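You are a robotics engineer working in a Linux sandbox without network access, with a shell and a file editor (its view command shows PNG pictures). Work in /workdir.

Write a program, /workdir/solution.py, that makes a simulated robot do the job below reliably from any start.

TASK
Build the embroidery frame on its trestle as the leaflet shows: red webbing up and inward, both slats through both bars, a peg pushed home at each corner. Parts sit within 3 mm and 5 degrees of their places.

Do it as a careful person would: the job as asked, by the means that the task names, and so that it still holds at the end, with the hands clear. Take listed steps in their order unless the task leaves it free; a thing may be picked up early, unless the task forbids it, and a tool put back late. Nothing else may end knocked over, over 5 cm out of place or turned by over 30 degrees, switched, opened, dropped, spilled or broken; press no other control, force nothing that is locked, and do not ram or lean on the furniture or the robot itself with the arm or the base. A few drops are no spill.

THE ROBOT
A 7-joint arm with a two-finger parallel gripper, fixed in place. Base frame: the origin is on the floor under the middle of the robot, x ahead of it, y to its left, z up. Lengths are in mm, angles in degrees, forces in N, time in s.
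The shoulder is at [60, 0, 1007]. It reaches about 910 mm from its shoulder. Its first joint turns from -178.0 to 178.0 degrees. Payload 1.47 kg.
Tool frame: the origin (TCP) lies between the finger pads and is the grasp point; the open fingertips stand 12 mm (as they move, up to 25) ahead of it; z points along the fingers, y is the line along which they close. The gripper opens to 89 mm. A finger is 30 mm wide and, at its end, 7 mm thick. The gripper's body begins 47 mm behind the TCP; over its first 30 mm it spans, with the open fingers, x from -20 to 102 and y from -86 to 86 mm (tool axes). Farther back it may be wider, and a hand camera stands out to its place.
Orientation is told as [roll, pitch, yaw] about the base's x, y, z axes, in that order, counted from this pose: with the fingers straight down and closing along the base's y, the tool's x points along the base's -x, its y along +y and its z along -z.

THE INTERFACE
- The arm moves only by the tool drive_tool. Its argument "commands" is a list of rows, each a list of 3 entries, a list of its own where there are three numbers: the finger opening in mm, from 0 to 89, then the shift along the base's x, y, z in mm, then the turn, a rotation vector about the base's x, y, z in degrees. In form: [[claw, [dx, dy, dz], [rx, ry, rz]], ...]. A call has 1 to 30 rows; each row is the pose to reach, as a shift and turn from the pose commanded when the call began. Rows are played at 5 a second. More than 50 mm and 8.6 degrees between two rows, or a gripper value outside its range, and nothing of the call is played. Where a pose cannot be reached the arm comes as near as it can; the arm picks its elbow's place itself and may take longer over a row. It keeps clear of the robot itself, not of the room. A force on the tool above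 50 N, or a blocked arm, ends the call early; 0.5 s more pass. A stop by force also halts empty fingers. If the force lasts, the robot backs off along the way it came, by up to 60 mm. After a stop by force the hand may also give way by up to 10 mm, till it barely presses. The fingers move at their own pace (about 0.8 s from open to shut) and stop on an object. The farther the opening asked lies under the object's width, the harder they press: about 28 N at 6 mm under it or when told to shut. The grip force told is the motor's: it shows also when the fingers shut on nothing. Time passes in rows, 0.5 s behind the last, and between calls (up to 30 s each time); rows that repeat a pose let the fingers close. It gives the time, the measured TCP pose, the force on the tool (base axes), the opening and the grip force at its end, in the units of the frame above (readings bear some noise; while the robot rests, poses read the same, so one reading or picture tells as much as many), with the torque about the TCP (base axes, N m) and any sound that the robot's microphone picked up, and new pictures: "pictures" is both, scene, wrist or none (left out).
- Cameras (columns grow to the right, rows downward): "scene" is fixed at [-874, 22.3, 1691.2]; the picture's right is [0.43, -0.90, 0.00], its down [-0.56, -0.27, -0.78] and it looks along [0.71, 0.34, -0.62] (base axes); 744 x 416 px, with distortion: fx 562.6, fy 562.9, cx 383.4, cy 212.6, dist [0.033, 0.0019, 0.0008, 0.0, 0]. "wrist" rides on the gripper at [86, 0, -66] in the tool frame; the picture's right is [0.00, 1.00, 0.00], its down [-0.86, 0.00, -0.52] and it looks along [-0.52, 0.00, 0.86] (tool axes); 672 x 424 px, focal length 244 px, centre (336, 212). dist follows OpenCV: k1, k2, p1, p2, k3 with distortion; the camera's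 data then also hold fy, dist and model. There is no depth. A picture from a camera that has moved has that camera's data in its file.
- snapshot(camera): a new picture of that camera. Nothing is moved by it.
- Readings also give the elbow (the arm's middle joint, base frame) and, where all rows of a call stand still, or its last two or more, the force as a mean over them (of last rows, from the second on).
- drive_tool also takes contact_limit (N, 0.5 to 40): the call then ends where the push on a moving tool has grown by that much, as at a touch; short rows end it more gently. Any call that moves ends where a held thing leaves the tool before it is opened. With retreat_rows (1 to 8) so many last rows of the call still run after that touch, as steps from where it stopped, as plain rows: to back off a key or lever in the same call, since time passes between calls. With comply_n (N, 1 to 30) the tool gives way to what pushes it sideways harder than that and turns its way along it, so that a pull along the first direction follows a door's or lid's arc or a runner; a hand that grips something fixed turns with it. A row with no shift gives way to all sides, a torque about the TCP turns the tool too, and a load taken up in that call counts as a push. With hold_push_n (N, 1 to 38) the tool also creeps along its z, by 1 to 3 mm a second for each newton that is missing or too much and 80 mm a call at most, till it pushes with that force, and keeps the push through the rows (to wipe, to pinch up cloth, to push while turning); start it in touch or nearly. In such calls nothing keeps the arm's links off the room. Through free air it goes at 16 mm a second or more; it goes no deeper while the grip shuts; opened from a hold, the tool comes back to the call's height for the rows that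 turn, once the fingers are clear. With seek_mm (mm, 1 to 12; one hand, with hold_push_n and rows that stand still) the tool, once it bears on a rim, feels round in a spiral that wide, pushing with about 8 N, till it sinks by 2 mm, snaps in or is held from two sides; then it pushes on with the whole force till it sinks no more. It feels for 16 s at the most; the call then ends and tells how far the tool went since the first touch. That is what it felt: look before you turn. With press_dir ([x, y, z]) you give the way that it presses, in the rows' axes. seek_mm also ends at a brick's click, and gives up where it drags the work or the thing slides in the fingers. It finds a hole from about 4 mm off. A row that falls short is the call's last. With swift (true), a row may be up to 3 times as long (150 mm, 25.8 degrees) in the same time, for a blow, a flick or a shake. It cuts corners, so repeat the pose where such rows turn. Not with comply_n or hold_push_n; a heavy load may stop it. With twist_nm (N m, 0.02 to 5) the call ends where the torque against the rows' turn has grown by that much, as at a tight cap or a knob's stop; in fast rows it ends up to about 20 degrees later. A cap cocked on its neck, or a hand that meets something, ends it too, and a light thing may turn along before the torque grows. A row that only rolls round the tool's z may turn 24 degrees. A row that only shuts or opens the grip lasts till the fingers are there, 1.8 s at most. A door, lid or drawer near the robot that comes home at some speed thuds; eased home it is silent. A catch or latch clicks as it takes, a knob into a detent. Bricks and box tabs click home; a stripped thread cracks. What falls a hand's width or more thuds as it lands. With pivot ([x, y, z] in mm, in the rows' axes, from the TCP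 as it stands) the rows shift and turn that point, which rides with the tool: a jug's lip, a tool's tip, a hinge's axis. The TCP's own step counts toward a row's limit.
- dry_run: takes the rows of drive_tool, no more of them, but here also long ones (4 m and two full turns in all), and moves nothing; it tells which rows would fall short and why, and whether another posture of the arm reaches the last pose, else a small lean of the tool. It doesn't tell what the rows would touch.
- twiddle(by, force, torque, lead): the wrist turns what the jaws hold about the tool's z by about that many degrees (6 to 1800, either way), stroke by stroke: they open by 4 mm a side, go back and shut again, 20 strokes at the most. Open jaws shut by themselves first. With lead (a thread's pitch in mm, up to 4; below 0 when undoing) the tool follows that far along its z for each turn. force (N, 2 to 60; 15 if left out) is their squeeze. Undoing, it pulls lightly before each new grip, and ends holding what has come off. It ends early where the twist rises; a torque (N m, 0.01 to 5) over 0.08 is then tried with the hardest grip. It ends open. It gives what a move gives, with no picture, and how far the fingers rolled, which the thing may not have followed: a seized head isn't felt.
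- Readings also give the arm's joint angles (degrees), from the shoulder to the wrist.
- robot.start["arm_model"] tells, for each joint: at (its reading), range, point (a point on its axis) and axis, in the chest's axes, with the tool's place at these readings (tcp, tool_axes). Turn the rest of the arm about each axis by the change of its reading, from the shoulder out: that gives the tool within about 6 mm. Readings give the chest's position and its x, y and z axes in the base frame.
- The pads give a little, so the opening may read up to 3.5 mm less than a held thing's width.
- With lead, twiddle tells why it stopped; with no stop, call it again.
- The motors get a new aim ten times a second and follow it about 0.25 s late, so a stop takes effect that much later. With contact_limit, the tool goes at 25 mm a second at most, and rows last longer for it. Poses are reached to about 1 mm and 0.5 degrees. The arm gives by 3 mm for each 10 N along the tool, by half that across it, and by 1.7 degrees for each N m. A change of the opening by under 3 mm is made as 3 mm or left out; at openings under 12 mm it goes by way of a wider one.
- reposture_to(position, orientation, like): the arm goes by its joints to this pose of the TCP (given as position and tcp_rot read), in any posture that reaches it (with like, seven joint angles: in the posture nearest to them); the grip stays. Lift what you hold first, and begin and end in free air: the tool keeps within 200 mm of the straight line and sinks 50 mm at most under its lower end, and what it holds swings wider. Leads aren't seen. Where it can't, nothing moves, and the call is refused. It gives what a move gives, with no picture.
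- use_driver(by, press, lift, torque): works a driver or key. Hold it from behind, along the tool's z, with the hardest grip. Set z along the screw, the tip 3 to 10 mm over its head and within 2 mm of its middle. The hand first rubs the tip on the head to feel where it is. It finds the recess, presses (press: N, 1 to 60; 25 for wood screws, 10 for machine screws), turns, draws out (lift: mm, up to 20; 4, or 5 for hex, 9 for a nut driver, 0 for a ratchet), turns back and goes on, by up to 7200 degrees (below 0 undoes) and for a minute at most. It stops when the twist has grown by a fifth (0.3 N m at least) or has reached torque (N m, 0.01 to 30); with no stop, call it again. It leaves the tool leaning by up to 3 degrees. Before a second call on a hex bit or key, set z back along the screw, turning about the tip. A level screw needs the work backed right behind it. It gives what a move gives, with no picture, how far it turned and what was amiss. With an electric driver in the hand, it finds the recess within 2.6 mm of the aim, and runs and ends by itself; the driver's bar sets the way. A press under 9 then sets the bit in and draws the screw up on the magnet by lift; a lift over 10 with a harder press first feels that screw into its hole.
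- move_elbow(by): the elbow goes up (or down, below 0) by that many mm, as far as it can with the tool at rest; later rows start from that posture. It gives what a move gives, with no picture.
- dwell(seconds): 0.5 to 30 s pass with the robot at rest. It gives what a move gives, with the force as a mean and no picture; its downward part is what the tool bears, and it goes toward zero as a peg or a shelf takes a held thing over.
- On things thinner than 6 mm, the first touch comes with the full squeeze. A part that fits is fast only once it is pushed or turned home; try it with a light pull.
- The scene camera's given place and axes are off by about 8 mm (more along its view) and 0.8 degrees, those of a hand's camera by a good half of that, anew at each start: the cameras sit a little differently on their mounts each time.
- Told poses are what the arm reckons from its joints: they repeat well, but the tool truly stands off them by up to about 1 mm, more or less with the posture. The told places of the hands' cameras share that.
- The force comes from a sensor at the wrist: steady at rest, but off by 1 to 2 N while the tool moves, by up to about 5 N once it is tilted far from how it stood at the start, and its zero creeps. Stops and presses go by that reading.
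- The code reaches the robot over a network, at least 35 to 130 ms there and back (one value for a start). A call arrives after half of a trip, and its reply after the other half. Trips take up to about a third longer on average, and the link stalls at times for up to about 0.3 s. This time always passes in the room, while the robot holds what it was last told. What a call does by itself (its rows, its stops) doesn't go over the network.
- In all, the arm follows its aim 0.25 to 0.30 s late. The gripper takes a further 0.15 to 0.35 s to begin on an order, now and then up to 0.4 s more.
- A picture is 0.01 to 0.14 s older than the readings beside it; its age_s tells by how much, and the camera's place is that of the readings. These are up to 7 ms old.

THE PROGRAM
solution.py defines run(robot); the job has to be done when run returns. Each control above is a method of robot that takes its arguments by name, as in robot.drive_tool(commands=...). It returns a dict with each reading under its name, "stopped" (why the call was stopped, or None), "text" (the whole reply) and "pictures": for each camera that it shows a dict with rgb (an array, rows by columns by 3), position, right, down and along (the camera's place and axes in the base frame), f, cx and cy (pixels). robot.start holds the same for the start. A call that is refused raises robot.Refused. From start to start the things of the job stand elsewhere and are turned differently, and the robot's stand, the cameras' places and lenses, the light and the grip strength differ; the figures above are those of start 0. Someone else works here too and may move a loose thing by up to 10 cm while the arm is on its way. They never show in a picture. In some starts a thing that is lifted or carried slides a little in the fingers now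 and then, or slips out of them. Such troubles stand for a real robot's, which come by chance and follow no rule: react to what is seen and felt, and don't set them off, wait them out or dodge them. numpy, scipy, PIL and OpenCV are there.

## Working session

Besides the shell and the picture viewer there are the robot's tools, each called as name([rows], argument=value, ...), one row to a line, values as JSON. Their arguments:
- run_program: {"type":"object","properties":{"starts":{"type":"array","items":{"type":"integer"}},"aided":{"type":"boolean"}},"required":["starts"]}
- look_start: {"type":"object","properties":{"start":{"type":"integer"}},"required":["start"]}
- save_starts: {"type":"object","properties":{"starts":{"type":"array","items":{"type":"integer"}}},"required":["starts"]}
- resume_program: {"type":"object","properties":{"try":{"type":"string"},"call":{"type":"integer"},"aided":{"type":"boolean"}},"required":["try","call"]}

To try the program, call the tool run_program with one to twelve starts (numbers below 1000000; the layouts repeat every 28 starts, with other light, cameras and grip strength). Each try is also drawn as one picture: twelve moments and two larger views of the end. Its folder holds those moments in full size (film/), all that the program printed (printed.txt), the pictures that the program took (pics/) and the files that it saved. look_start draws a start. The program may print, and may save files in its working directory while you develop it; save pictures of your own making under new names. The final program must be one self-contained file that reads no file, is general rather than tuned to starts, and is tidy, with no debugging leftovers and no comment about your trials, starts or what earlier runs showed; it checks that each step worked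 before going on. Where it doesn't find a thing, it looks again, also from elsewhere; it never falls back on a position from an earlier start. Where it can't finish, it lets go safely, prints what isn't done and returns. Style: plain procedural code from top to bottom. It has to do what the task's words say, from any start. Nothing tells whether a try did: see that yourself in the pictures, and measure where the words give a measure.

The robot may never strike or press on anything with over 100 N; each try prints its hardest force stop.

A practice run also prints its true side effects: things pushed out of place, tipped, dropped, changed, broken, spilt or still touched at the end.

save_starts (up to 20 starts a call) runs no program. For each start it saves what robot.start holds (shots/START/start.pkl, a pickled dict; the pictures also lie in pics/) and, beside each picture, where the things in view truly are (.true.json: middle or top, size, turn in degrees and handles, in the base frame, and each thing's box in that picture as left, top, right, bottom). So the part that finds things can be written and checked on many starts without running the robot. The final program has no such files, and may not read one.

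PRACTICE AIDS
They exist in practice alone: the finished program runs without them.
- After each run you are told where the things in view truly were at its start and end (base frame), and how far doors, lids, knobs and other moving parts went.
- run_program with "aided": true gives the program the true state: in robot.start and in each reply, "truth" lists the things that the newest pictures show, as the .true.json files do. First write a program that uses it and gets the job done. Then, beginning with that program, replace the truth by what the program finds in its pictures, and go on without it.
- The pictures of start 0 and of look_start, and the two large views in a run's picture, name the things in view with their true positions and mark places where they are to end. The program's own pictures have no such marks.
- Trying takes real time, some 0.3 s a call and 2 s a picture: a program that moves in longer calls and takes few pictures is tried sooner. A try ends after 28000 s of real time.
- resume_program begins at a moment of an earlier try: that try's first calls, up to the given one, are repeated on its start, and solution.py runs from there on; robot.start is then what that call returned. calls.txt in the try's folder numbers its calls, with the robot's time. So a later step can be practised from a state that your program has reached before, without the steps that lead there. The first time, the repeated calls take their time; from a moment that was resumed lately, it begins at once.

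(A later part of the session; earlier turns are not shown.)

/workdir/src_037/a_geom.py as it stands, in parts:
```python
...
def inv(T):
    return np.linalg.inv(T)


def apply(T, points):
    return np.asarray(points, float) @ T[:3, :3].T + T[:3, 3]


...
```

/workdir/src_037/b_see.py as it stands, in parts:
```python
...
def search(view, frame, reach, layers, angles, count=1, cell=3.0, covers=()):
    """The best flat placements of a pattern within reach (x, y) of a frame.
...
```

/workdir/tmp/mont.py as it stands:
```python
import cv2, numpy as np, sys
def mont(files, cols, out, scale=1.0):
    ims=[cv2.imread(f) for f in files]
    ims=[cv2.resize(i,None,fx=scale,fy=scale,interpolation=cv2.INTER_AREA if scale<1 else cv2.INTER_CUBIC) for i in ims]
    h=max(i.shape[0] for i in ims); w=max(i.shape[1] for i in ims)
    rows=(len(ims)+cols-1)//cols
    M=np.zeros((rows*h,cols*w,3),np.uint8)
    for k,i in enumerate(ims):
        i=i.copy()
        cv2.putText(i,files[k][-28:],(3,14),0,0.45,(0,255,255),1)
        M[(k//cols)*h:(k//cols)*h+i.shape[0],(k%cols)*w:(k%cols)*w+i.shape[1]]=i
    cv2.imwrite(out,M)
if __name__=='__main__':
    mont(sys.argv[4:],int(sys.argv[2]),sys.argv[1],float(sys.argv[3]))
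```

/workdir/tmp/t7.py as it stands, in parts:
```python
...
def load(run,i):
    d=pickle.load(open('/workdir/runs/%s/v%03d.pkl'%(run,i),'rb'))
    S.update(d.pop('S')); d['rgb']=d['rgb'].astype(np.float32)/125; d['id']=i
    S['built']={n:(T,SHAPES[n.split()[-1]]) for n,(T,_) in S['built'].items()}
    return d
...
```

run_program(starts=[1008,1009,1010,1011,1012,1013,1014,1015,1016,1017,1018,1019], aided=false)

```text
start 1008: the program ran to its end; ended at 553 s after 318 calls; force stops 0; side effects: none; picture: runs/037_start1008/film.png
truly, at the start (base frame, mm): frame bar middle [187.0, 530.0, 755.0], turned 4.0 degrees; frame slat middle [-263.0, 532.0, 755.0], turned 67.0 degrees; frame bar middle [290.0, 628.0, 755.0], turned -1.0 degrees; frame slat middle [-204.0, 506.0, 755.0], turned 67.0 degrees; corner peg middle [430.0, 416.0, 747.0], turned -147.0 degrees; corner peg middle [347.0, 453.0, 747.0], turned 6.0 degrees; corner peg middle [392.0, 664.0, 747.0], turned -79.0 degrees; corner peg middle [334.0, 502.0, 747.0], turned 138.0 degrees; corner peg block middle [380.0, 536.0, 755.0], turned 0.0 degrees
truly, at the end (base frame, mm): frame bar middle [-105.0, 537.0, 789.0], turned 0.0 degrees; frame slat middle [0.0, 637.0, 787.0], turned 0.0 degrees; frame bar middle [105.0, 536.0, 789.0], turned -180.0 degrees; frame slat middle [0.0, 436.0, 787.0], turned 180.0 degrees; corner peg middle [110.0, 636.0, 793.0], turned -106.0 degrees; corner peg middle [-110.0, 437.0, 793.0], turned -45.0 degrees; corner peg middle [-110.0, 636.0, 793.0], turned -90.0 degrees; corner peg middle [110.0, 436.0, 793.0], turned 151.0 degrees; slat rest middle [-233.0, 519.0, 746.0], turned -23.0 degrees; leaflet middle [5.0, 856.0,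 873.0], turned 7.0 degrees
Trying again: the bar is no longer where it was
The frame is built.

start 1009: the program ran to its end; ended at 550 s after 311 calls; force stops 0; side effects: none; picture: runs/037_start1009/film.png
truly, at the start (base frame, mm): frame bar middle [283.0, 521.0, 755.0], turned -2.0 degrees; frame slat middle [-234.0, 493.0, 755.0], turned 75.0 degrees; frame bar middle [381.0, 534.0, 755.0], turned -171.0 degrees; frame slat middle [-172.0, 477.0, 755.0], turned 75.0 degrees; corner peg middle [542.0, 399.0, 747.0], turned 143.0 degrees; corner peg middle [596.0, 419.0, 747.0], turned -11.0 degrees; corner peg middle [580.0, 470.0, 747.0], turned -86.0 degrees; corner peg middle [382.0, 752.0, 747.0], turned 32.0 degrees; corner peg block middle [480.0, 486.0, 755.0], turned 0.0 degrees
truly, at the end (base frame, mm): frame bar middle [-5.0, 487.0, 789.0], turned 0.0 degrees; frame slat middle [101.0, 587.0, 787.0], turned 180.0 degrees; frame bar middle [206.0, 486.0, 789.0], turned 180.0 degrees; frame slat middle [101.0, 387.0, 787.0], turned 0.0 degrees; corner peg middle [210.0, 387.0, 793.0], turned -92.0 degrees; corner peg middle [211.0, 587.0, 793.0], turned 111.0 degrees; corner peg middle [-10.0, 587.0, 793.0], turned -110.0 degrees; corner peg middle [-9.0, 387.0, 793.0], turned -12.0 degrees; leaflet middle [-16.0, 771.0, 873.0], turned 2.0 degrees; slat rest middle [-203.0, 485.0, 746.0], turned -14.0 degrees; corner peg block middle [480.0, 486.0, 755.0], turned 0.0 degrees
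The frame is built.

start 1010: the program ran to its end; ended at 661 s after 347 calls; force stops 0; side effects: none; picture: runs/037_start1010/film.png
truly, at the start (base frame, mm): frame bar middle [520.0, 350.0, 755.0], turned -60.0 degrees; frame slat middle [162.0, 624.0, 755.0], turned 58.0 degrees; frame bar middle [610.0, 278.0, 755.0], turned -44.0 degrees; frame slat middle [216.0, 590.0, 755.0], turned 58.0 degrees; corner peg middle [558.0, 44.0, 747.0], turned 71.0 degrees; corner peg middle [635.0, 236.0, 747.0], turned 131.0 degrees; corner peg middle [761.0, 270.0, 747.0], turned 66.0 degrees; corner peg middle [798.0, 168.0, 747.0], turned 70.0 degrees; corner peg block middle [648.0, 181.0, 755.0], turned -45.0 degrees
truly, at the end (base frame, mm): frame bar middle [304.0, 525.0, 789.0], turned -45.0 degrees; frame slat middle [450.0, 521.0, 787.0], turned -45.0 degrees; frame bar middle [454.0, 376.0, 789.0], turned 135.0 degrees; frame slat middle [309.0, 380.0, 787.0], turned 135.0 degrees; corner peg middle [528.0, 443.0, 793.0], turned -150.0 degrees; corner peg middle [372.0, 598.0, 793.0], turned -90.0 degrees; corner peg middle [231.0, 458.0, 793.0], turned 62.0 degrees; corner peg middle [387.0, 301.0, 793.0], turned -60.0 degrees; slat rest middle [189.0, 607.0, 746.0], turned -32.0 degrees; leaflet middle [498.0, 746.0, 873.0], turned -40.0 degrees; corner peg block middle [648.0, 181.0, 755.0], turned -45.0 degrees
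The frame is built.

start 1011: the program ran to its end; ended at 817 s after 411 calls; force stops 0; side effects: none; picture: runs/037_start1011/film.png
truly, at the start (base frame, mm): frame bar middle [222.0, 584.0, 755.0], turned 3.0 degrees; frame slat middle [-251.0, 550.0, 755.0], turned 103.0 degrees; frame bar middle [286.0, 596.0, 755.0], turned 1.0 degrees; frame slat middle [-188.0, 564.0, 755.0], turned 103.0 degrees; corner peg middle [468.0, 582.0, 747.0], turned 110.0 degrees; corner peg middle [421.0, 532.0, 748.0], turned 172.0 degrees; corner peg middle [337.0, 651.0, 747.0], turned 177.0 degrees; corner peg middle [293.0, 800.0, 747.0], turned -2.0 degrees; corner peg block middle [380.0, 586.0, 755.0], turned 0.0 degrees
truly, at the end (base frame, mm): frame bar middle [-106.0, 586.0, 789.0], turned 0.0 degrees; frame slat middle [-1.0, 687.0, 787.0], turned 0.0 degrees; frame bar middle [105.0, 586.0, 789.0], turned -180.0 degrees; frame slat middle [-1.0, 486.0, 787.0], turned -180.0 degrees; corner peg middle [110.0, 687.0, 793.0], turned -129.0 degrees; corner peg middle [-111.0, 687.0, 793.0], turned -59.0 degrees; corner peg middle [-111.0, 486.0, 793.0], turned 164.0 degrees; corner peg middle [109.0, 487.0, 793.0], turned 96.0 degrees; slat rest middle [-219.0, 557.0, 746.0], turned 13.0 degrees; leaflet middle [-50.0, 885.0, 873.0], turned 9.0 degrees; corner peg block middle [380.0, 585.0, 755.0], turned 0.0 degrees
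Trying again: the slat has slipped out of the fingers
Trying again: the peg has slipped out of the fingers
Trying again: the peg has slipped out of the fingers
The frame is built.

start 1012: the program ran to its end; ended at 628 s after 327 calls; force stops 0; side effects: none; picture: runs/037_start1012/film.png
truly, at the start (base frame, mm): frame bar middle [551.0, 337.0, 755.0], turned -56.0 degrees; frame slat middle [162.0, 636.0, 755.0], turned 62.0 degrees; frame bar middle [584.0, 245.0, 755.0], turned -45.0 degrees; frame slat middle [219.0, 606.0, 755.0], turned 62.0 degrees; corner peg middle [699.0, 50.0, 747.0], turned 53.0 degrees; corner peg middle [593.0, 185.0, 747.0], turned 135.0 degrees; corner peg middle [762.0, 306.0, 747.0], turned -153.0 degrees; corner peg block middle [653.0, 172.0, 755.0], turned -41.0 degrees
truly, at the end (base frame, mm): frame bar middle [454.0, 376.0, 789.0], turned 135.0 degrees; frame slat middle [450.0, 521.0, 787.0], turned 135.0 degrees; frame bar middle [305.0, 525.0, 789.0], turned -45.0 degrees; frame slat middle [309.0, 379.0, 787.0], turned 135.0 degrees; corner peg middle [372.0, 598.0, 793.0], turned 72.0 degrees; corner peg middle [528.0, 443.0, 793.0], turned -150.0 degrees; corner peg middle [231.0, 458.0, 793.0], turned 89.0 degrees; corner peg middle [387.0, 302.0, 793.0], turned -154.0 degrees; slat rest middle [190.0, 621.0, 746.0], turned -28.0 degrees; leaflet middle [517.0, 734.0, 873.0], turned -44.0 degrees; corner peg block middle [653.0, 172.0, 755.0], turned -41.0 degrees
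The frame is built.

start 1013: the program ran to its end; ended at 1135 s after 626 calls; force stops 0; side effects: none; picture: runs/037_start1013/film.png
truly, at the start (base frame, mm): frame bar middle [554.0, 356.0, 755.0], turned -61.0 degrees; frame slat middle [167.0, 729.0, 755.0], turned 29.0 degrees; frame bar middle [584.0, 245.0, 755.0], turned -45.0 degrees; frame slat middle [198.0, 673.0, 755.0], turned 29.0 degrees; corner peg middle [572.0, 165.0, 747.0], turned -42.0 degrees; corner peg middle [586.0, 88.0, 770.0], turned -61.0 degrees; corner peg middle [668.0, 238.0, 747.0], turned 126.0 degrees; corner peg middle [777.0, 391.0, 747.0], turned -62.0 degrees; corner peg block middle [606.0, 99.0, 755.0], turned -61.0 degrees
truly, at the end (base frame, mm): frame bar middle [454.0, 376.0, 789.0], turned 135.0 degrees; frame slat middle [450.0, 521.0, 787.0], turned -45.0 degrees; frame bar middle [305.0, 525.0, 789.0], turned -45.0 degrees; frame slat middle [309.0, 380.0, 787.0], turned -45.0 degrees; corner peg middle [372.0, 599.0, 793.0], turned 90.0 degrees; corner peg middle [528.0, 443.0, 793.0], turned 88.0 degrees; corner peg middle [386.0, 302.0, 793.0], turned -126.0 degrees; corner peg middle [231.0, 462.0, 815.0], turned 150.0 degrees; corner peg block middle [606.0, 99.0, 755.0], turned -61.0 degrees
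Trying again: the slat has slipped out of the fingers
Trying again: the peg has slipped out of the fingers
Trying again: the peg is no longer where it was
Trying again: the peg is no longer where it was
Trying again: the peg isn't between the fingers
Trying again: the peg is no longer where it was
Trying again: the near left peg isn't in its hole
Trying again: the near right peg isn't in its hole
Trying again: the slat sticks in the bars
Trying again: the near slat isn't in its place
Trying again: the peg is no longer where it was
Not seen in place: near left peg, near right peg, right bar.

start 1014: the program ran to its end; ended at 642 s after 353 calls; force stops 0; side effects: none; picture: runs/037_start1014/film.png
truly, at the start (base frame, mm): frame bar middle [584.0, 134.0, 755.0], turned -51.0 degrees; frame slat middle [257.0, 497.0, 755.0], turned 22.0 degrees; frame bar middle [654.0, 104.0, 755.0], turned -45.0 degrees; frame slat middle [281.0, 437.0, 755.0], turned 22.0 degrees; corner peg middle [671.0, -59.0, 747.0], turned -2.0 degrees; corner peg middle [612.0, -23.0, 747.0], turned 176.0 degrees; corner peg middle [848.0, 34.0, 747.0], turned -164.0 degrees; corner peg middle [755.0, 170.0, 747.0], turned -27.0 degrees
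truly, at the end (base frame, mm): frame bar middle [525.0, 234.0, 789.0], turned 135.0 degrees; frame slat middle [379.0, 237.0, 787.0], turned -45.0 degrees; frame bar middle [375.0, 382.0, 789.0], turned -45.0 degrees; frame slat middle [520.0, 379.0, 787.0], turned -45.0 degrees; corner peg middle [599.0, 301.0, 793.0], turned 165.0 degrees; corner peg middle [443.0, 456.0, 793.0], turned -162.0 degrees; corner peg middle [302.0, 315.0, 793.0], turned -11.0 degrees; corner peg middle [457.0, 160.0, 793.0], turned -15.0 degrees; slat rest middle [269.0, 467.0, 746.0], turned -68.0 degrees; leaflet middle [729.0, 460.0, 873.0], turned -36.0 degrees; corner peg block middle [755.0, 87.0, 755.0], turned -48.0 degrees
Trying again: the peg is no longer where it was
The frame is built.

start 1015: the program ran to its end; ended at 609 s after 334 calls; force stops 0; side effects: none; picture: runs/037_start1015/film.png
truly, at the start (base frame, mm): frame bar middle [323.0, 462.0, 755.0], turned 1.0 degrees; frame slat middle [-232.0, 463.0, 755.0], turned 114.0 degrees; frame bar middle [387.0, 433.0, 755.0], turned 1.0 degrees; frame slat middle [-173.0, 489.0, 755.0], turned 114.0 degrees; corner peg middle [578.0, 291.0, 747.0], turned 84.0 degrees; corner peg middle [464.0, 460.0, 770.0], turned 7.0 degrees; corner peg middle [539.0, 383.0, 747.0], turned 15.0 degrees; corner peg middle [586.0, 412.0, 747.0], turned -15.0 degrees; corner peg block middle [461.0, 482.0, 755.0], turned 7.0 degrees
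truly, at the end (base frame, mm): frame bar middle [-5.0, 436.0, 789.0], turned 0.0 degrees; frame slat middle [101.0, 536.0, 787.0], turned 180.0 degrees; frame bar middle [206.0, 436.0, 789.0], turned 180.0 degrees; frame slat middle [100.0, 337.0, 787.0], turned 0.0 degrees; corner peg middle [-9.0, 337.0, 793.0], turned 15.0 degrees; corner peg middle [210.0, 536.0, 793.0], turned -95.0 degrees; corner peg middle [210.0, 336.0, 793.0], turned -90.0 degrees; corner peg middle [-10.0, 536.0, 793.0], turned -76.0 degrees; slat rest middle [-203.0, 476.0, 746.0], turned 24.0 degrees; corner peg block middle [461.0, 482.0, 755.0], turned 7.0 degrees; leaflet middle [20.0, 791.0, 873.0], turned -1.0 degrees
Trying again: the peg is no longer where it was
The frame is built.

start 1016: the program ran to its end; ended at 1224 s after 663 calls; force stops 0; side effects: hw pin2 on the floor; picture: runs/037_start1016/film.png
truly, at the start (base frame, mm): frame bar middle [483.0, 327.0, 755.0], turned -54.0 degrees; frame slat middle [112.0, 643.0, 755.0], turned 47.0 degrees; frame bar middle [586.0, 221.0, 755.0], turned -48.0 degrees; frame slat middle [159.0, 599.0, 755.0], turned 47.0 degrees; corner peg middle [598.0, 27.0, 747.0], turned -2.0 degrees; corner peg middle [705.0, 62.0, 747.0], turned 70.0 degrees; corner peg middle [655.0, 103.0, 747.0], turned 160.0 degrees; corner peg middle [735.0, 257.0, 747.0], turned -162.0 degrees; slat rest middle [136.0, 621.0, 746.0], turned -43.0 degrees
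truly, at the end (base frame, mm): frame bar middle [269.0, 490.0, 789.0], turned -45.0 degrees; frame slat middle [414.0, 486.0, 787.0], turned 135.0 degrees; frame bar middle [418.0, 340.0, 789.0], turned 135.0 degrees; frame slat middle [273.0, 344.0, 787.0], turned -45.0 degrees; corner peg middle [492.0, 408.0, 793.0], turned 62.0 degrees; corner peg middle [336.0, 564.0, 793.0], turned 91.0 degrees; corner peg middle [280.0, 277.0, 8.0], turned -19.0 degrees; corner peg middle [195.0, 423.0, 793.0], turned 89.0 degrees
Trying again: the bar has slipped out of the fingers
Trying again: the bar is no longer where it was
Trying again: the peg has slipped out of the fingers
Trying again: the peg has slipped out of the fingers
Trying again: no loose peg is to be seen
Trying again: no loose peg is to be seen
Trying again: no loose peg is to be seen
Trying again: no loose peg is to be seen
Trying again: no loose peg is to be seen
Trying again: no loose peg is to be seen
Trying again: no loose peg is to be seen
Trying again: no loose peg is to be seen
Trying again: no loose peg is to be seen
Trying again: no loose peg is to be seen
Trying again: no loose peg is to be seen
Trying again: no loose peg is to be seen
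Not seen in place: near right peg.

start 1017: the program ran to its end; ended at 1339 s after 579 calls; force stops 0; side effects: none; picture: runs/037_start1017/film.png
truly, at the start (base frame, mm): frame bar middle [553.0, 337.0, 755.0], turned -49.0 degrees; frame slat middle [156.0, 663.0, 755.0], turned 52.0 degrees; frame bar middle [592.0, 249.0, 755.0], turned -47.0 degrees; frame slat middle [206.0, 623.0, 755.0], turned 52.0 degrees; corner peg middle [616.0, 63.0, 747.0], turned 91.0 degrees; corner peg middle [761.0, 145.0, 747.0], turned -29.0 degrees; corner peg middle [708.0, 261.0, 770.0], turned -49.0 degrees; corner peg middle [817.0, 314.0, 747.0], turned 13.0 degrees; slat rest middle [181.0, 643.0, 746.0], turned -38.0 degrees
truly, at the end (base frame, mm): frame bar middle [454.0, 375.0, 789.0], turned 135.0 degrees; frame slat middle [450.0, 521.0, 787.0], turned 135.0 degrees; frame bar middle [305.0, 525.0, 789.0], turned -45.0 degrees; frame slat middle [309.0, 379.0, 787.0], turned -45.0 degrees; corner peg middle [261.0, 938.0, 748.0], turned -135.0 degrees; corner peg middle [723.0, 458.0, 748.0], turned 35.0 degrees; corner peg middle [372.0, 599.0, 793.0], turned 55.0 degrees; corner peg middle [528.0, 443.0, 793.0], turned -102.0 degrees; slat rest middle [181.0, 643.0, 746.0], turned -38.0 degrees
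Trying again: the peg has slipped out of the fingers
Trying again: the peg has slipped out of the fingers
Trying again: a peg is out of reach
Trying again: a peg is out of reach
Trying again: a peg is out of reach
Trying again: a peg is out of reach
Trying again: a peg is out of reach
Trying again: a peg is out of reach
Trying again: a peg is out of reach
Trying again: a peg is out of reach
Trying again: a peg is out of reach
Trying again: a peg is out of reach
Trying again: a peg is out of reach
Trying again: a peg is out of reach
Not seen in place: near left peg, near right peg.

start 1018: the program ran to its end; ended at 681 s after 356 calls; force stops 0; side effects: none; picture: runs/037_start1018/film.png
truly, at the start (base frame, mm): frame bar middle [308.0, 528.0, 755.0], turned 8.0 degrees; frame slat middle [-191.0, 502.0, 755.0], turned 79.0 degrees; frame bar middle [390.0, 486.0, 755.0], turned 0.0 degrees; frame slat middle [-129.0, 489.0, 755.0], turned 79.0 degrees; corner peg middle [345.0, 330.0, 747.0], turned 34.0 degrees; corner peg middle [546.0, 507.0, 747.0], turned 178.0 degrees; corner peg middle [438.0, 503.0, 747.0], turned 9.0 degrees; corner peg middle [448.0, 659.0, 747.0], turned 163.0 degrees; leaflet middle [-8.0, 818.0, 873.0], turned 16.0 degrees; slat rest middle [-160.0, 496.0, 746.0], turned -11.0 degrees
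truly, at the end (base frame, mm): frame bar middle [205.0, 486.0, 789.0], turned 180.0 degrees; frame slat middle [101.0, 586.0, 787.0], turned -180.0 degrees; frame bar middle [-5.0, 487.0, 789.0], turned 0.0 degrees; frame slat middle [100.0, 387.0, 787.0], turned 0.0 degrees; corner peg middle [-10.0, 587.0, 793.0], turned -90.0 degrees; corner peg middle [210.0, 586.0, 793.0], turned 102.0 degrees; corner peg middle [-10.0, 387.0, 793.0], turned -108.0 degrees; corner peg middle [210.0, 387.0, 793.0], turned -93.0 degrees; slat rest middle [-159.0, 496.0, 746.0], turned -11.0 degrees; corner peg block middle [480.0, 486.0, 755.0], turned 0.0 degrees; leaflet middle [-8.0, 818.0, 873.0], turned 16.0 degrees
Trying again: the bar has slipped out of the fingers
The frame is built.

start 1019: the program ran to its end; ended at 1057 s after 617 calls; force stops 0; side effects: none; picture: runs/037_start1019/film.png
truly, at the start (base frame, mm): frame bar middle [298.0, 527.0, 755.0], turned -175.0 degrees; frame slat middle [-152.0, 531.0, 755.0], turned 99.0 degrees; frame bar middle [403.0, 538.0, 755.0], turned 174.0 degrees; frame slat middle [-89.0, 540.0, 755.0], turned 99.0 degrees; corner peg middle [531.0, 393.0, 747.0], turned -59.0 degrees; corner peg middle [537.0, 476.0, 747.0], turned 175.0 degrees; corner peg middle [537.0, 649.0, 747.0], turned -102.0 degrees; corner peg middle [588.0, 510.0, 747.0], turned -56.0 degrees; slat rest middle [-120.0, 535.0, 746.0], turned 9.0 degrees
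truly, at the end (base frame, mm): frame bar middle [206.0, 536.0, 789.0], turned 180.0 degrees; frame slat middle [101.0, 636.0, 787.0], turned 180.0 degrees; frame bar middle [-5.0, 537.0, 789.0], turned 0.0 degrees; frame slat middle [100.0, 437.0, 787.0], turned 180.0 degrees; corner peg middle [468.0, 923.0, 748.0], turned 82.0 degrees; corner peg middle [211.0, 636.0, 793.0], turned 113.0 degrees; corner peg middle [-10.0, 437.0, 793.0], turned -107.0 degrees; corner peg middle [-10.0, 637.0, 793.0], turned -147.0 degrees
Trying again: the peg has slipped out of the fingers
Trying again: the peg has slipped out of the fingers
Trying again: the peg has slipped out of the fingers
Trying again: no loose peg is to be seen
Trying again: no loose peg is to be seen
Trying again: no loose peg is to be seen
Trying again: no loose peg is to be seen
Trying again: no loose peg is to be seen
Trying again: no loose peg is to be seen
Trying again: no loose peg is to be seen
Trying again: no loose peg is to be seen
Trying again: no loose peg is to be seen
Trying again: no loose peg is to be seen
Trying again: no loose peg is to be seen
Trying again: no loose peg is to be seen
Not seen in place: near right peg.
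```

```bash
cd /workdir; head -c 1500 runs/037_start1017/calls.txt; echo; grep -c "" runs/037_start1017/calls.txt; grep -n -i "left the\|thud\|stopped" runs/037_start1017/calls.txt | head -20; ls runs/037_start1017 runs/037_start1017/pics | head -20
```

```text
1 3.0 s reposture_to
2 3.9 s drive_tool
3 5.4 s reposture_to
4 6.2 s drive_tool
5 7.9 s drive_tool
6 10.4 s reposture_to
7 11.2 s drive_tool
8 16.1 s reposture_to
9 17.0 s drive_tool
10 20.2 s reposture_to
11 21.0 s drive_tool
12 23.0 s drive_tool
13 23.8 s drive_tool
14 26.8 s drive_tool
15 28.2 s drive_tool
16 31.1 s drive_tool
17 33.1 s reposture_to
18 33.9 s drive_tool
19 37.0 s drive_tool
20 39.1 s reposture_to
21 39.9 s drive_tool
22 42.8 s drive_tool
23 43.6 s drive_tool
24 46.5 s drive_tool
25 48.5 s drive_tool
26 50.1 s drive_tool
27 51.8 s reposture_to
28 52.6 s drive_tool
29 53.8 s drive_tool
30 54.7 s drive_tool
31 55.5 s drive_tool
32 56.5 s drive_tool
33 58.8 s drive_tool
34 60.2 s drive_tool
35 61.6 s drive_tool
36 64.0 s reposture_to
37 64.8 s drive_tool
38 66.3 s drive_tool
39 68.6 s reposture_to
40 69.4 s drive_tool
41 72.1 s drive_tool
42 75.7 s reposture_to
43 76.5 s drive_tool
44 79.5 s drive_tool
45 80.3 s drive_tool
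46 83.2 s drive_tool
47 85.1 s drive_tool
48 86.5 s drive_tool
49 90.5 s reposture_to
50 91.3 s drive_tool
51 96.2 s drive_tool
52 97.0 s drive_tool
53 97.8 s drive_tool
54 102.9 s drive_tool
55 105.3 s drive_tool
56 106.5 s drive_tool
57 107.8 s drive_tool
58 110.4 s reposture_to
59 111.2 s drive_tool
60 112.6 s drive_tool
61 114.8 s reposture_to
62 115.6 s drive_tool
63 118.5 s drive_tool
64 122.6 s reposture_to
65 123.5 s drive_tool
66 126.4 s drive_tool
67 127.2 s drive_tool
68 130.1 s drive_tool
69 131.6 s drive_tool
70 133.0 s drive_to
574
runs/037_start1017:
calls.txt
film
film.png
pics
printed.txt
solution.py

runs/037_start1017/pics:
000_scene.json
000_scene.png
000_wrist.json
000_wrist.png
002_wrist.json
002_wrist.png
005_wrist.json
005_wrist.png
009_wrist.json
009_wrist.png
012_wrist.json
```

View /workdir/runs/037_start1017/film.png

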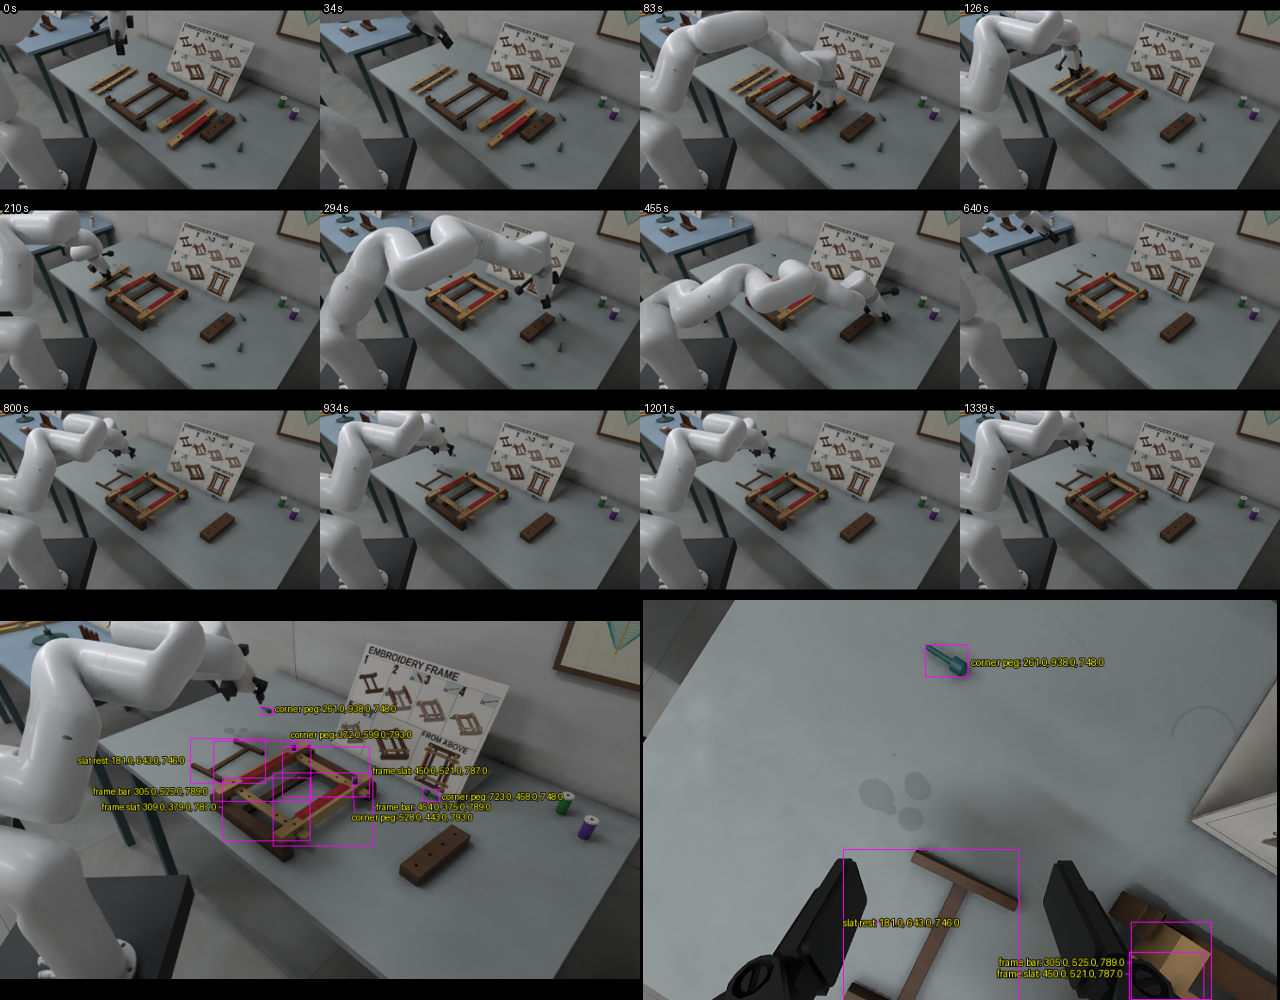

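View /workdir/runs/037_start1013/film.png

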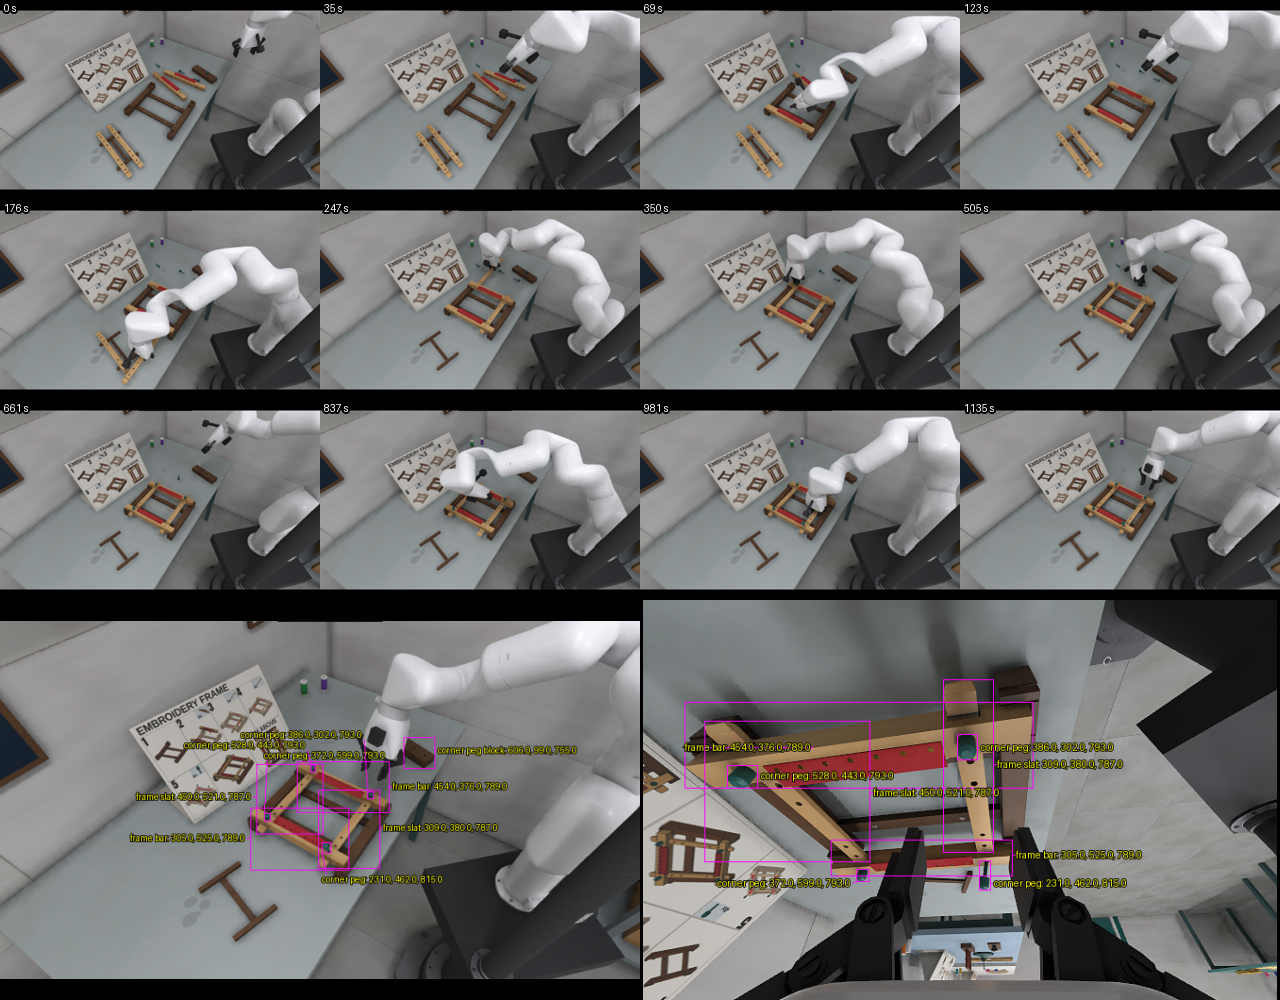

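```bash
cd /workdir && cat > tmp/s2.py <<'E'
exec(open('/workdir/tmp/show.py').read().split("if __name__")[0])
import re
for run in sorted(os.listdir('runs')):
    f=f'runs/{run}/log.txt'
    if not os.path.exists(f) or run<'015': continue
    L=open(f).read().split('\n')
    for i,l in enumerate(L):
        if 'MISHAP the peg has slipped' in l:
            prov=any('PROVOKED' in x for x in L[max(0,i-4):i])
            rp=[x for x in L[max(0,i-4):i] if 'REPLY' in x]
            m=re.search(r'position: \[([^\]]*)\] tcp_rot: \[([^\]]*)\]',rp[0]) if rp else None
            before=[int(x.split()[2]) for x in L[:i] if ' look ' in x][-1]
            after=[int(x.split()[2]) for x in L[i:] if ' look ' in x][:8]
            try: v0=pickle.load(open(f'runs/{run}/v{before:03d}.pkl','rb'))['S']
            except FileNotFoundError: continue
            F=inv(v0['frame']); old=[]
            for k in range(max(1,before-6),before+1):
                try: old+=[np.array(t['centre']) for t in pickle.load(open(f'runs/{run}/v{k:03d}.pkl','rb'))['S'].get('truth',[]) if t['name']=='corner peg']
                except FileNotFoundError: pass
            new=[]
            for a in after:
                for t in pickle.load(open(f'runs/{run}/v{a:03d}.pkl','rb'))['S'].get('truth',[]):
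                    c=np.array(t['centre'])
                    if t['name']=='corner peg' and c[2]<785 and all(np.linalg.norm(c-o)>6 for o in old+new): new.append(c)
            if m:
                p=apply(F,np.array(m.group(1).split(','),float)); r=Rotation.from_euler('xyz',np.array(m.group(2).split(','),float),degrees=True).as_matrix()
                tilt=np.degrees(np.arccos(r[2,2]))
            else:
                x=[x for x in L[:i] if 'PROVOKED' in x]
                if not x: continue
                p=np.array(re.findall(r'\[([^\]]*)\]',x[-1])[-1].split(),float)[:3]; tilt=-1
            print(run,l.split()[0],'PROV' if prov else 'nat ',p.round(0),'tilt %.0f'%tilt,'->',[apply(F,c).round(0).tolist() for c in new[:2]],'d %.0f'%np.linalg.norm((apply(F,new[0])-p)[:2]) if new else '')
E
python3 tmp/s2.py
```

```text
019_start30 306 PROV [ 427. -155.   94.] tilt -1 -> [[158.0, -52.0, 8.0], [245.0, -17.0, 8.0]] d 288
019_start30 463 nat  [251.   0. 115.] tilt 18 -> [[214.0, 6.0, 8.0]] d 37
019_start34 475 nat  [176.  80. 230.] tilt 18 -> [[341.0, 136.0, 8.0], [285.0, -16.0, 8.0]] d 174
021_start34 806 nat  [-33. -60. 143.] tilt 45 -> [[-138.0, 34.0, 8.0]] d 141
023_start28 414 PROV [253.  41. 154.] tilt -1 -> [[326.0, -14.0, 8.0], [345.0, -47.0, 7.0]] d 92
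023_start29 263 PROV [463. -17.  93.] tilt -1 -> [[-137.0, 43.0, 8.0]] d 603
023_start29 418 PROV [293. 251.  96.] tilt -1 -> [[269.0, 10.0, 8.0]] d 242
023_start42 274 PROV [ 458. -130.   92.] tilt -1 -> [[197.0, 10.0, 8.0]] d 296
023_start42 433 PROV [181.  16.  97.] tilt -1 -> [[-22.0, -39.0, 8.0], [271.0, 14.0, 7.0]] d 210
023_start42 564 PROV [287. 226.  92.] tilt -1 -> [[-194.0, 40.0, 8.0], [272.0, 14.0, 7.0]] d 516
024_start28 671 PROV [322. -49.  95.] tilt -1 -> [[347.0, -22.0, 7.0]] d 36
025_start28 284 PROV [253.  41. 154.] tilt -1 -> [[249.0, 3.0, 8.0], [335.0, -43.0, 8.0]] d 39
025_start28 445 PROV [ 341. -115.   98.] tilt -1 -> [[338.0, -59.0, 8.0], [321.0, -31.0, 8.0]] d 56
025_start29 288 PROV [462. -17.  95.] tilt -1 -> [[-210.0, -92.0, 8.0]] d 677
025_start29 447 PROV [291. 252.  95.] tilt -1 -> [[228.0, -15.0, 8.0], [292.0, 14.0, 8.0]] d 275
025_start29 594 PROV [-201.  -78.   95.] tilt -1 -> [[-27.0, 110.0, 8.0]] d 256
025_start31 287 PROV [484.   1.  93.] tilt -1 -> [[168.0, -34.0, 8.0], [257.0, -65.0, 6.0]] d 318
025_start31 442 PROV [423. -37. 100.] tilt -1 -> [[-270.0, -42.0, 8.0], [282.0, 18.0, 7.0]] d 694
025_start31 595 PROV [335.  97.  98.] tilt -1 -> [[45.0, -64.0, 14.0], [294.0, -8.0, 7.0]] d 331
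025_start35 270 PROV [109. 120. 116.] tilt -1 -> [[354.0, 414.0, 7.0]] d 383
025_start35 377 PROV [292.  71. 151.] tilt -1 -> [[254.0, 46.0, 7.0]] d 45
025_start35 485 PROV [ 110. -120.  155.] tilt -1 -> [[228.0, -89.0, 7.0]] d 122
026_start34 585 nat  [180.  14. 130.] tilt 19 -> [[141.0, -204.0, 8.0]] d 221
026_start40 386 nat  [233.  36. 162.] tilt 43 -> [[234.0, -67.0, 8.0]] d 104
027_start47 779 nat  [417. 118. 109.] tilt 30 -> [[393.0, 158.0, 8.0], [272.0, 15.0, 7.0]] d 47
031_start49 707 nat  [246.  54. 222.] tilt 20 -> [[127.0, -114.0, 7.0], [280.0, -16.0, 7.0]] d 206
031_start74 496 nat  [306. -55. 131.] tilt 21 -> [[254.0, -56.0, 7.0]] d 52
035_start63 57 nat  [142. 100.  98.] tilt 18 -> [[100.0, 107.0, 8.0]] d 43
035_start84 496 nat  [ 335. -112.  114.] tilt 0 -> [[328.0, -51.0, 8.0], [277.0, 16.0, 8.0]] d 62
036_start83 411 nat  [181.  97. 159.] tilt 45 -> [[253.0, -384.0, -732.0]] d 486
036_start84 292 nat  [392. -79. 117.] tilt 11 -> [[456.0, -183.0, 8.0]] d 122
```

```bash
cd /workdir && python3 - <<'E'
import os,json,re
import numpy as np
r='runs/037_start1013'
t={int(l.split()[0]):float(l.split()[1]) for l in open(r+'/calls.txt') if l[0].isdigit()}
F=np.array([379.5,450.5]); c,s=np.cos(np.radians(-45)),np.sin(np.radians(-45))
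for f in sorted(os.listdir(r+'/pics')):
    if f.endswith('wrist.json'):
        n=int(f[:3]); 
        if t.get(n,0)<640: continue
        j=json.load(open(r+'/pics/'+f)); p=np.array(j['position']); d=p[:2]-F
        print(n,t.get(n),np.round([c*d[0]+s*d[1],-s*d[0]+c*d[1],p[2]-740]),np.round(j['along'],1),end=' | ')
E
tail -3 runs/037_start1013/calls.txt
```

```text
341 642.9 [134. -18. 213.] [-0.4 -0.3 -0.9] | 345 647.9 [331. -60. 380.] [-0.  0. -1.] | 348 653.0 [320. 225. 198.] [-0. -0. -1.] | 351 658.8 [328. 250. 219.] [ 0.1  0.  -1. ] | 353 660.8 [328. 250. 167.] [ 0.1  0.  -1. ] | 366 689.2 [  2. -19. 280.] [-0. -0. -1.] | 369 697.5 [331. -59. 380.] [-0.  0. -1.] | 372 703.4 [280.  41. 197.] [-0. -0. -1.] | 374 705.3 [211.  31. 207.] [-0. -0. -1.] | 377 713.7 [178.  24. 160.] [ 0.6 -0.5 -0.7] | 379 717.1 [181.  15. 108.] [ 0.6 -0.4 -0.7] | 385 729.3 [  2. -19. 281.] [-0.  0. -1.] | 388 736.4 [331. -59. 380.] [-0. -0. -1.] | 391 742.2 [280.  41. 198.] [-0. -0. -1.] | 397 755.1 [  1. -19. 280.] [-0. -0. -1.] | 400 764.1 [331. -60. 380.] [-0. -0. -1.] | 404 770.8 [211.  30. 207.] [-0. -0. -1.] | 406 793.9 [257. -25. 207.] [-0. -0. -1.] | 409 800.1 [178.  22. 174.] [ 0.5 -0.4 -0.8] | 411 802.9 [178.  22. 124.] [ 0.5 -0.4 -0.8] | 420 825.4 [  1. -19. 280.] [-0.  0. -1.] | 423 831.0 [331. -60. 380.] [-0. -0. -1.] | 426 835.5 [212.  31. 206.] [-0. -0. -1.] | 428 838.4 [257. -26. 207.] [-0.  0. -1.] | 431 841.2 [175.  23. 162.] [ 0.6 -0.5 -0.7] | 433 842.9 [176.  13. 110.] [ 0.7 -0.4 -0.6] | 439 853.5 [  1. -19. 280.] [-0. -0. -1.] | 442 857.3 [331. -60. 381.] [-0. -0. -1.] | 445 863.7 [211.  31. 207.] [ 0. -0. -1.] | 447 865.9 [257. -26. 207.] [-0.  0. -1.] | 450 870.5 [192.  27. 188.] [ 0.4 -0.3 -0.9] | 452 873.2 [192.  27. 138.] [ 0.4 -0.3 -0.9] | 466 893.1 [282.  -0.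 198.] [-0. -0. -1.] | 468 897.3 [205.   1. 207.] [ 0.  0. -1.] | 471 900.7 [380.  -1. 150.] [-0.5  0.5 -0.7] | 473 906.3 [380.  -1.  99.] [-0.5  0.5 -0.7] | 483 922.5 [-166. -119.  221.] [ 0.5 -0.5 -0.8] | 485 927.3 [-168. -100.  217.] [ 0.5 -0.5 -0.7] | 495 942.4 [ -25. -122.  215.] [-0.3  0.5 -0.9] | 499 950.3 [ -25. -122.  212.] [-0.3  0.5 -0.9] | 504 955.2 [  2. -19. 280.] [-0.  0. -1.] | 506 957.1 [-68. -59. 251.] [-0.  0. -1.] | 508 960.9 [ 72.  30. 250.] [-0.  0. -1.] | 513 967.9 [134. -17. 214.] [-0.5 -0.3 -0.9] | 518 973.1 [  2. -19. 281.] [-0. -0. -1.] | 520 977.0 [-68. -59. 251.] [-0. -0. -1.] | 522 980.9 [ 72.  30. 251.] [-0.  0. -1.] | 525 984.1 [  1. -39. 298.] [-0. -0. -1.] | 528 987.6 [ -98. -101.  216.] [ 0.4 -0.4 -0.8] | 530 989.4 [ -98. -100.  164.] [ 0.4 -0.4 -0.8] | 539 1003.1 [  2. -19. 281.] [ 0. -0. -1.] | 542 1006.2 [-68. -60. 251.] [-0. -0. -1.] | 544 1011.8 [ 72.  31. 251.] [-0. -0. -1.] | 547 1015.2 [  2. -40. 298.] [-0.  0. -1.] | 550 1018.9 [ -89. -102.  216.] [ 0.4 -0.4 -0.8] | 552 1021.3 [ -89. -100.  165.] [ 0.4 -0.4 -0.8] | 556 1028.8 [ -87. -101.  134.] [ 0.4 -0.4 -0.8] | 559 1034.0 [ -86. -100.  214.] [ 0.4 -0.4 -0.8] | 562 1037.1 [ -88. -101.  219.] [ 0.4 -0.4 -0.8] | 564 1039.2 [ -89. -101.  167.] [ 0.4 -0.4 -0.8] | 568 1044.8 [ -88. -100.  134.] [ 0.4 -0.4 -0.8] | 571 1050.0 [-88. -99. 214.] [ 0.4 -0.4 -0.8] | 574 1053.2 [ -88. -100.  218.] [ 0.4 -0.4 -0.8] | 576 1055.3 [ -88. -100.  168.] [ 0.4 -0.4 -0.8] | 581 1061.9 [ -89. -100.  134.] [ 0.4 -0.4 -0.8] | 584 1068.1 [ -89. -100.  214.] [ 0.4 -0.4 -0.8] | 587 1072.4 [ -88. -100.  218.] [ 0.4 -0.4 -0.8] | 589 1074.2 [ -88. -101.  168.] [ 0.4 -0.4 -0.8] | 593 1079.8 [ -87. -100.  134.] [ 0.4 -0.4 -0.8] | 596 1084.9 [ -87. -100.  214.] [ 0.4 -0.4 -0.8] | 601 1090.2 [  2. -20. 281.] [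 0.  0. -1.] | 603 1094.7 [-68. -59. 251.] [-0.  0. -1.] | 605 1096.5 [ 72.  31. 251.] [-0. -0. -1.] | 608 1103.0 [  1. -39. 299.] [-0. -0. -1.] | 611 1106.9 [  84. -104.  224.] [-0.3  0.3 -0.9] | 613 1110.0 [  85. -104.  173.] [-0.3  0.3 -0.9] | 618 1119.2 [  85. -103.  139.] [-0.3  0.4 -0.9] | 621 1124.5 [  85. -103.  219.] [-0.3  0.4 -0.9] | 624 1132.7 [  85. -101.  225.] [-0.3  0.3 -0.9] | 626 1135.0 [  85. -102.  174.] [-0.3  0.3 -0.9] | 624 1132.7 s drive_tool
625 1134.1 s drive_tool
626 1135.0 s drive_tool
```

```bash
cd /workdir && cat runs/037_start1013/printed.txt; tail -12 runs/037_start1013/calls.txt; cd runs/037_start1013/pics && python3 /workdir/tmp/mont.py /workdir/tmp/a.png 3 1 483_wrist.png 485_wrist.png 495_wrist.png 504_wrist.png 513_wrist.png 518_wrist.png 525_wrist.png 624_wrist.png 626_wrist.png
```

```text
Trying again: the slat has slipped out of the fingers
Trying again: the peg has slipped out of the fingers
Trying again: the peg is no longer where it was
Trying again: the peg is no longer where it was
Trying again: the peg isn't between the fingers
Trying again: the peg is no longer where it was
Trying again: the near left peg isn't in its hole
Trying again: the near right peg isn't in its hole
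Trying again: the slat sticks in the bars
Trying again: the near slat isn't in its place
Trying again: the peg is no longer where it was
Not seen in place: near left peg, near right peg, right bar.
615 1114.6 s drive_tool
616 1115.6 s drive_tool
617 1118.4 s reposture_to
618 1119.2 s drive_tool
619 1121.5 s reposture_to
620 1123.5 s reposture_to
621 1124.5 s drive_tool
622 1127.2 s drive_tool
623 1131.8 s reposture_to
624 1132.7 s drive_tool
625 1134.1 s drive_tool
626 1135.0 s drive_tool
```

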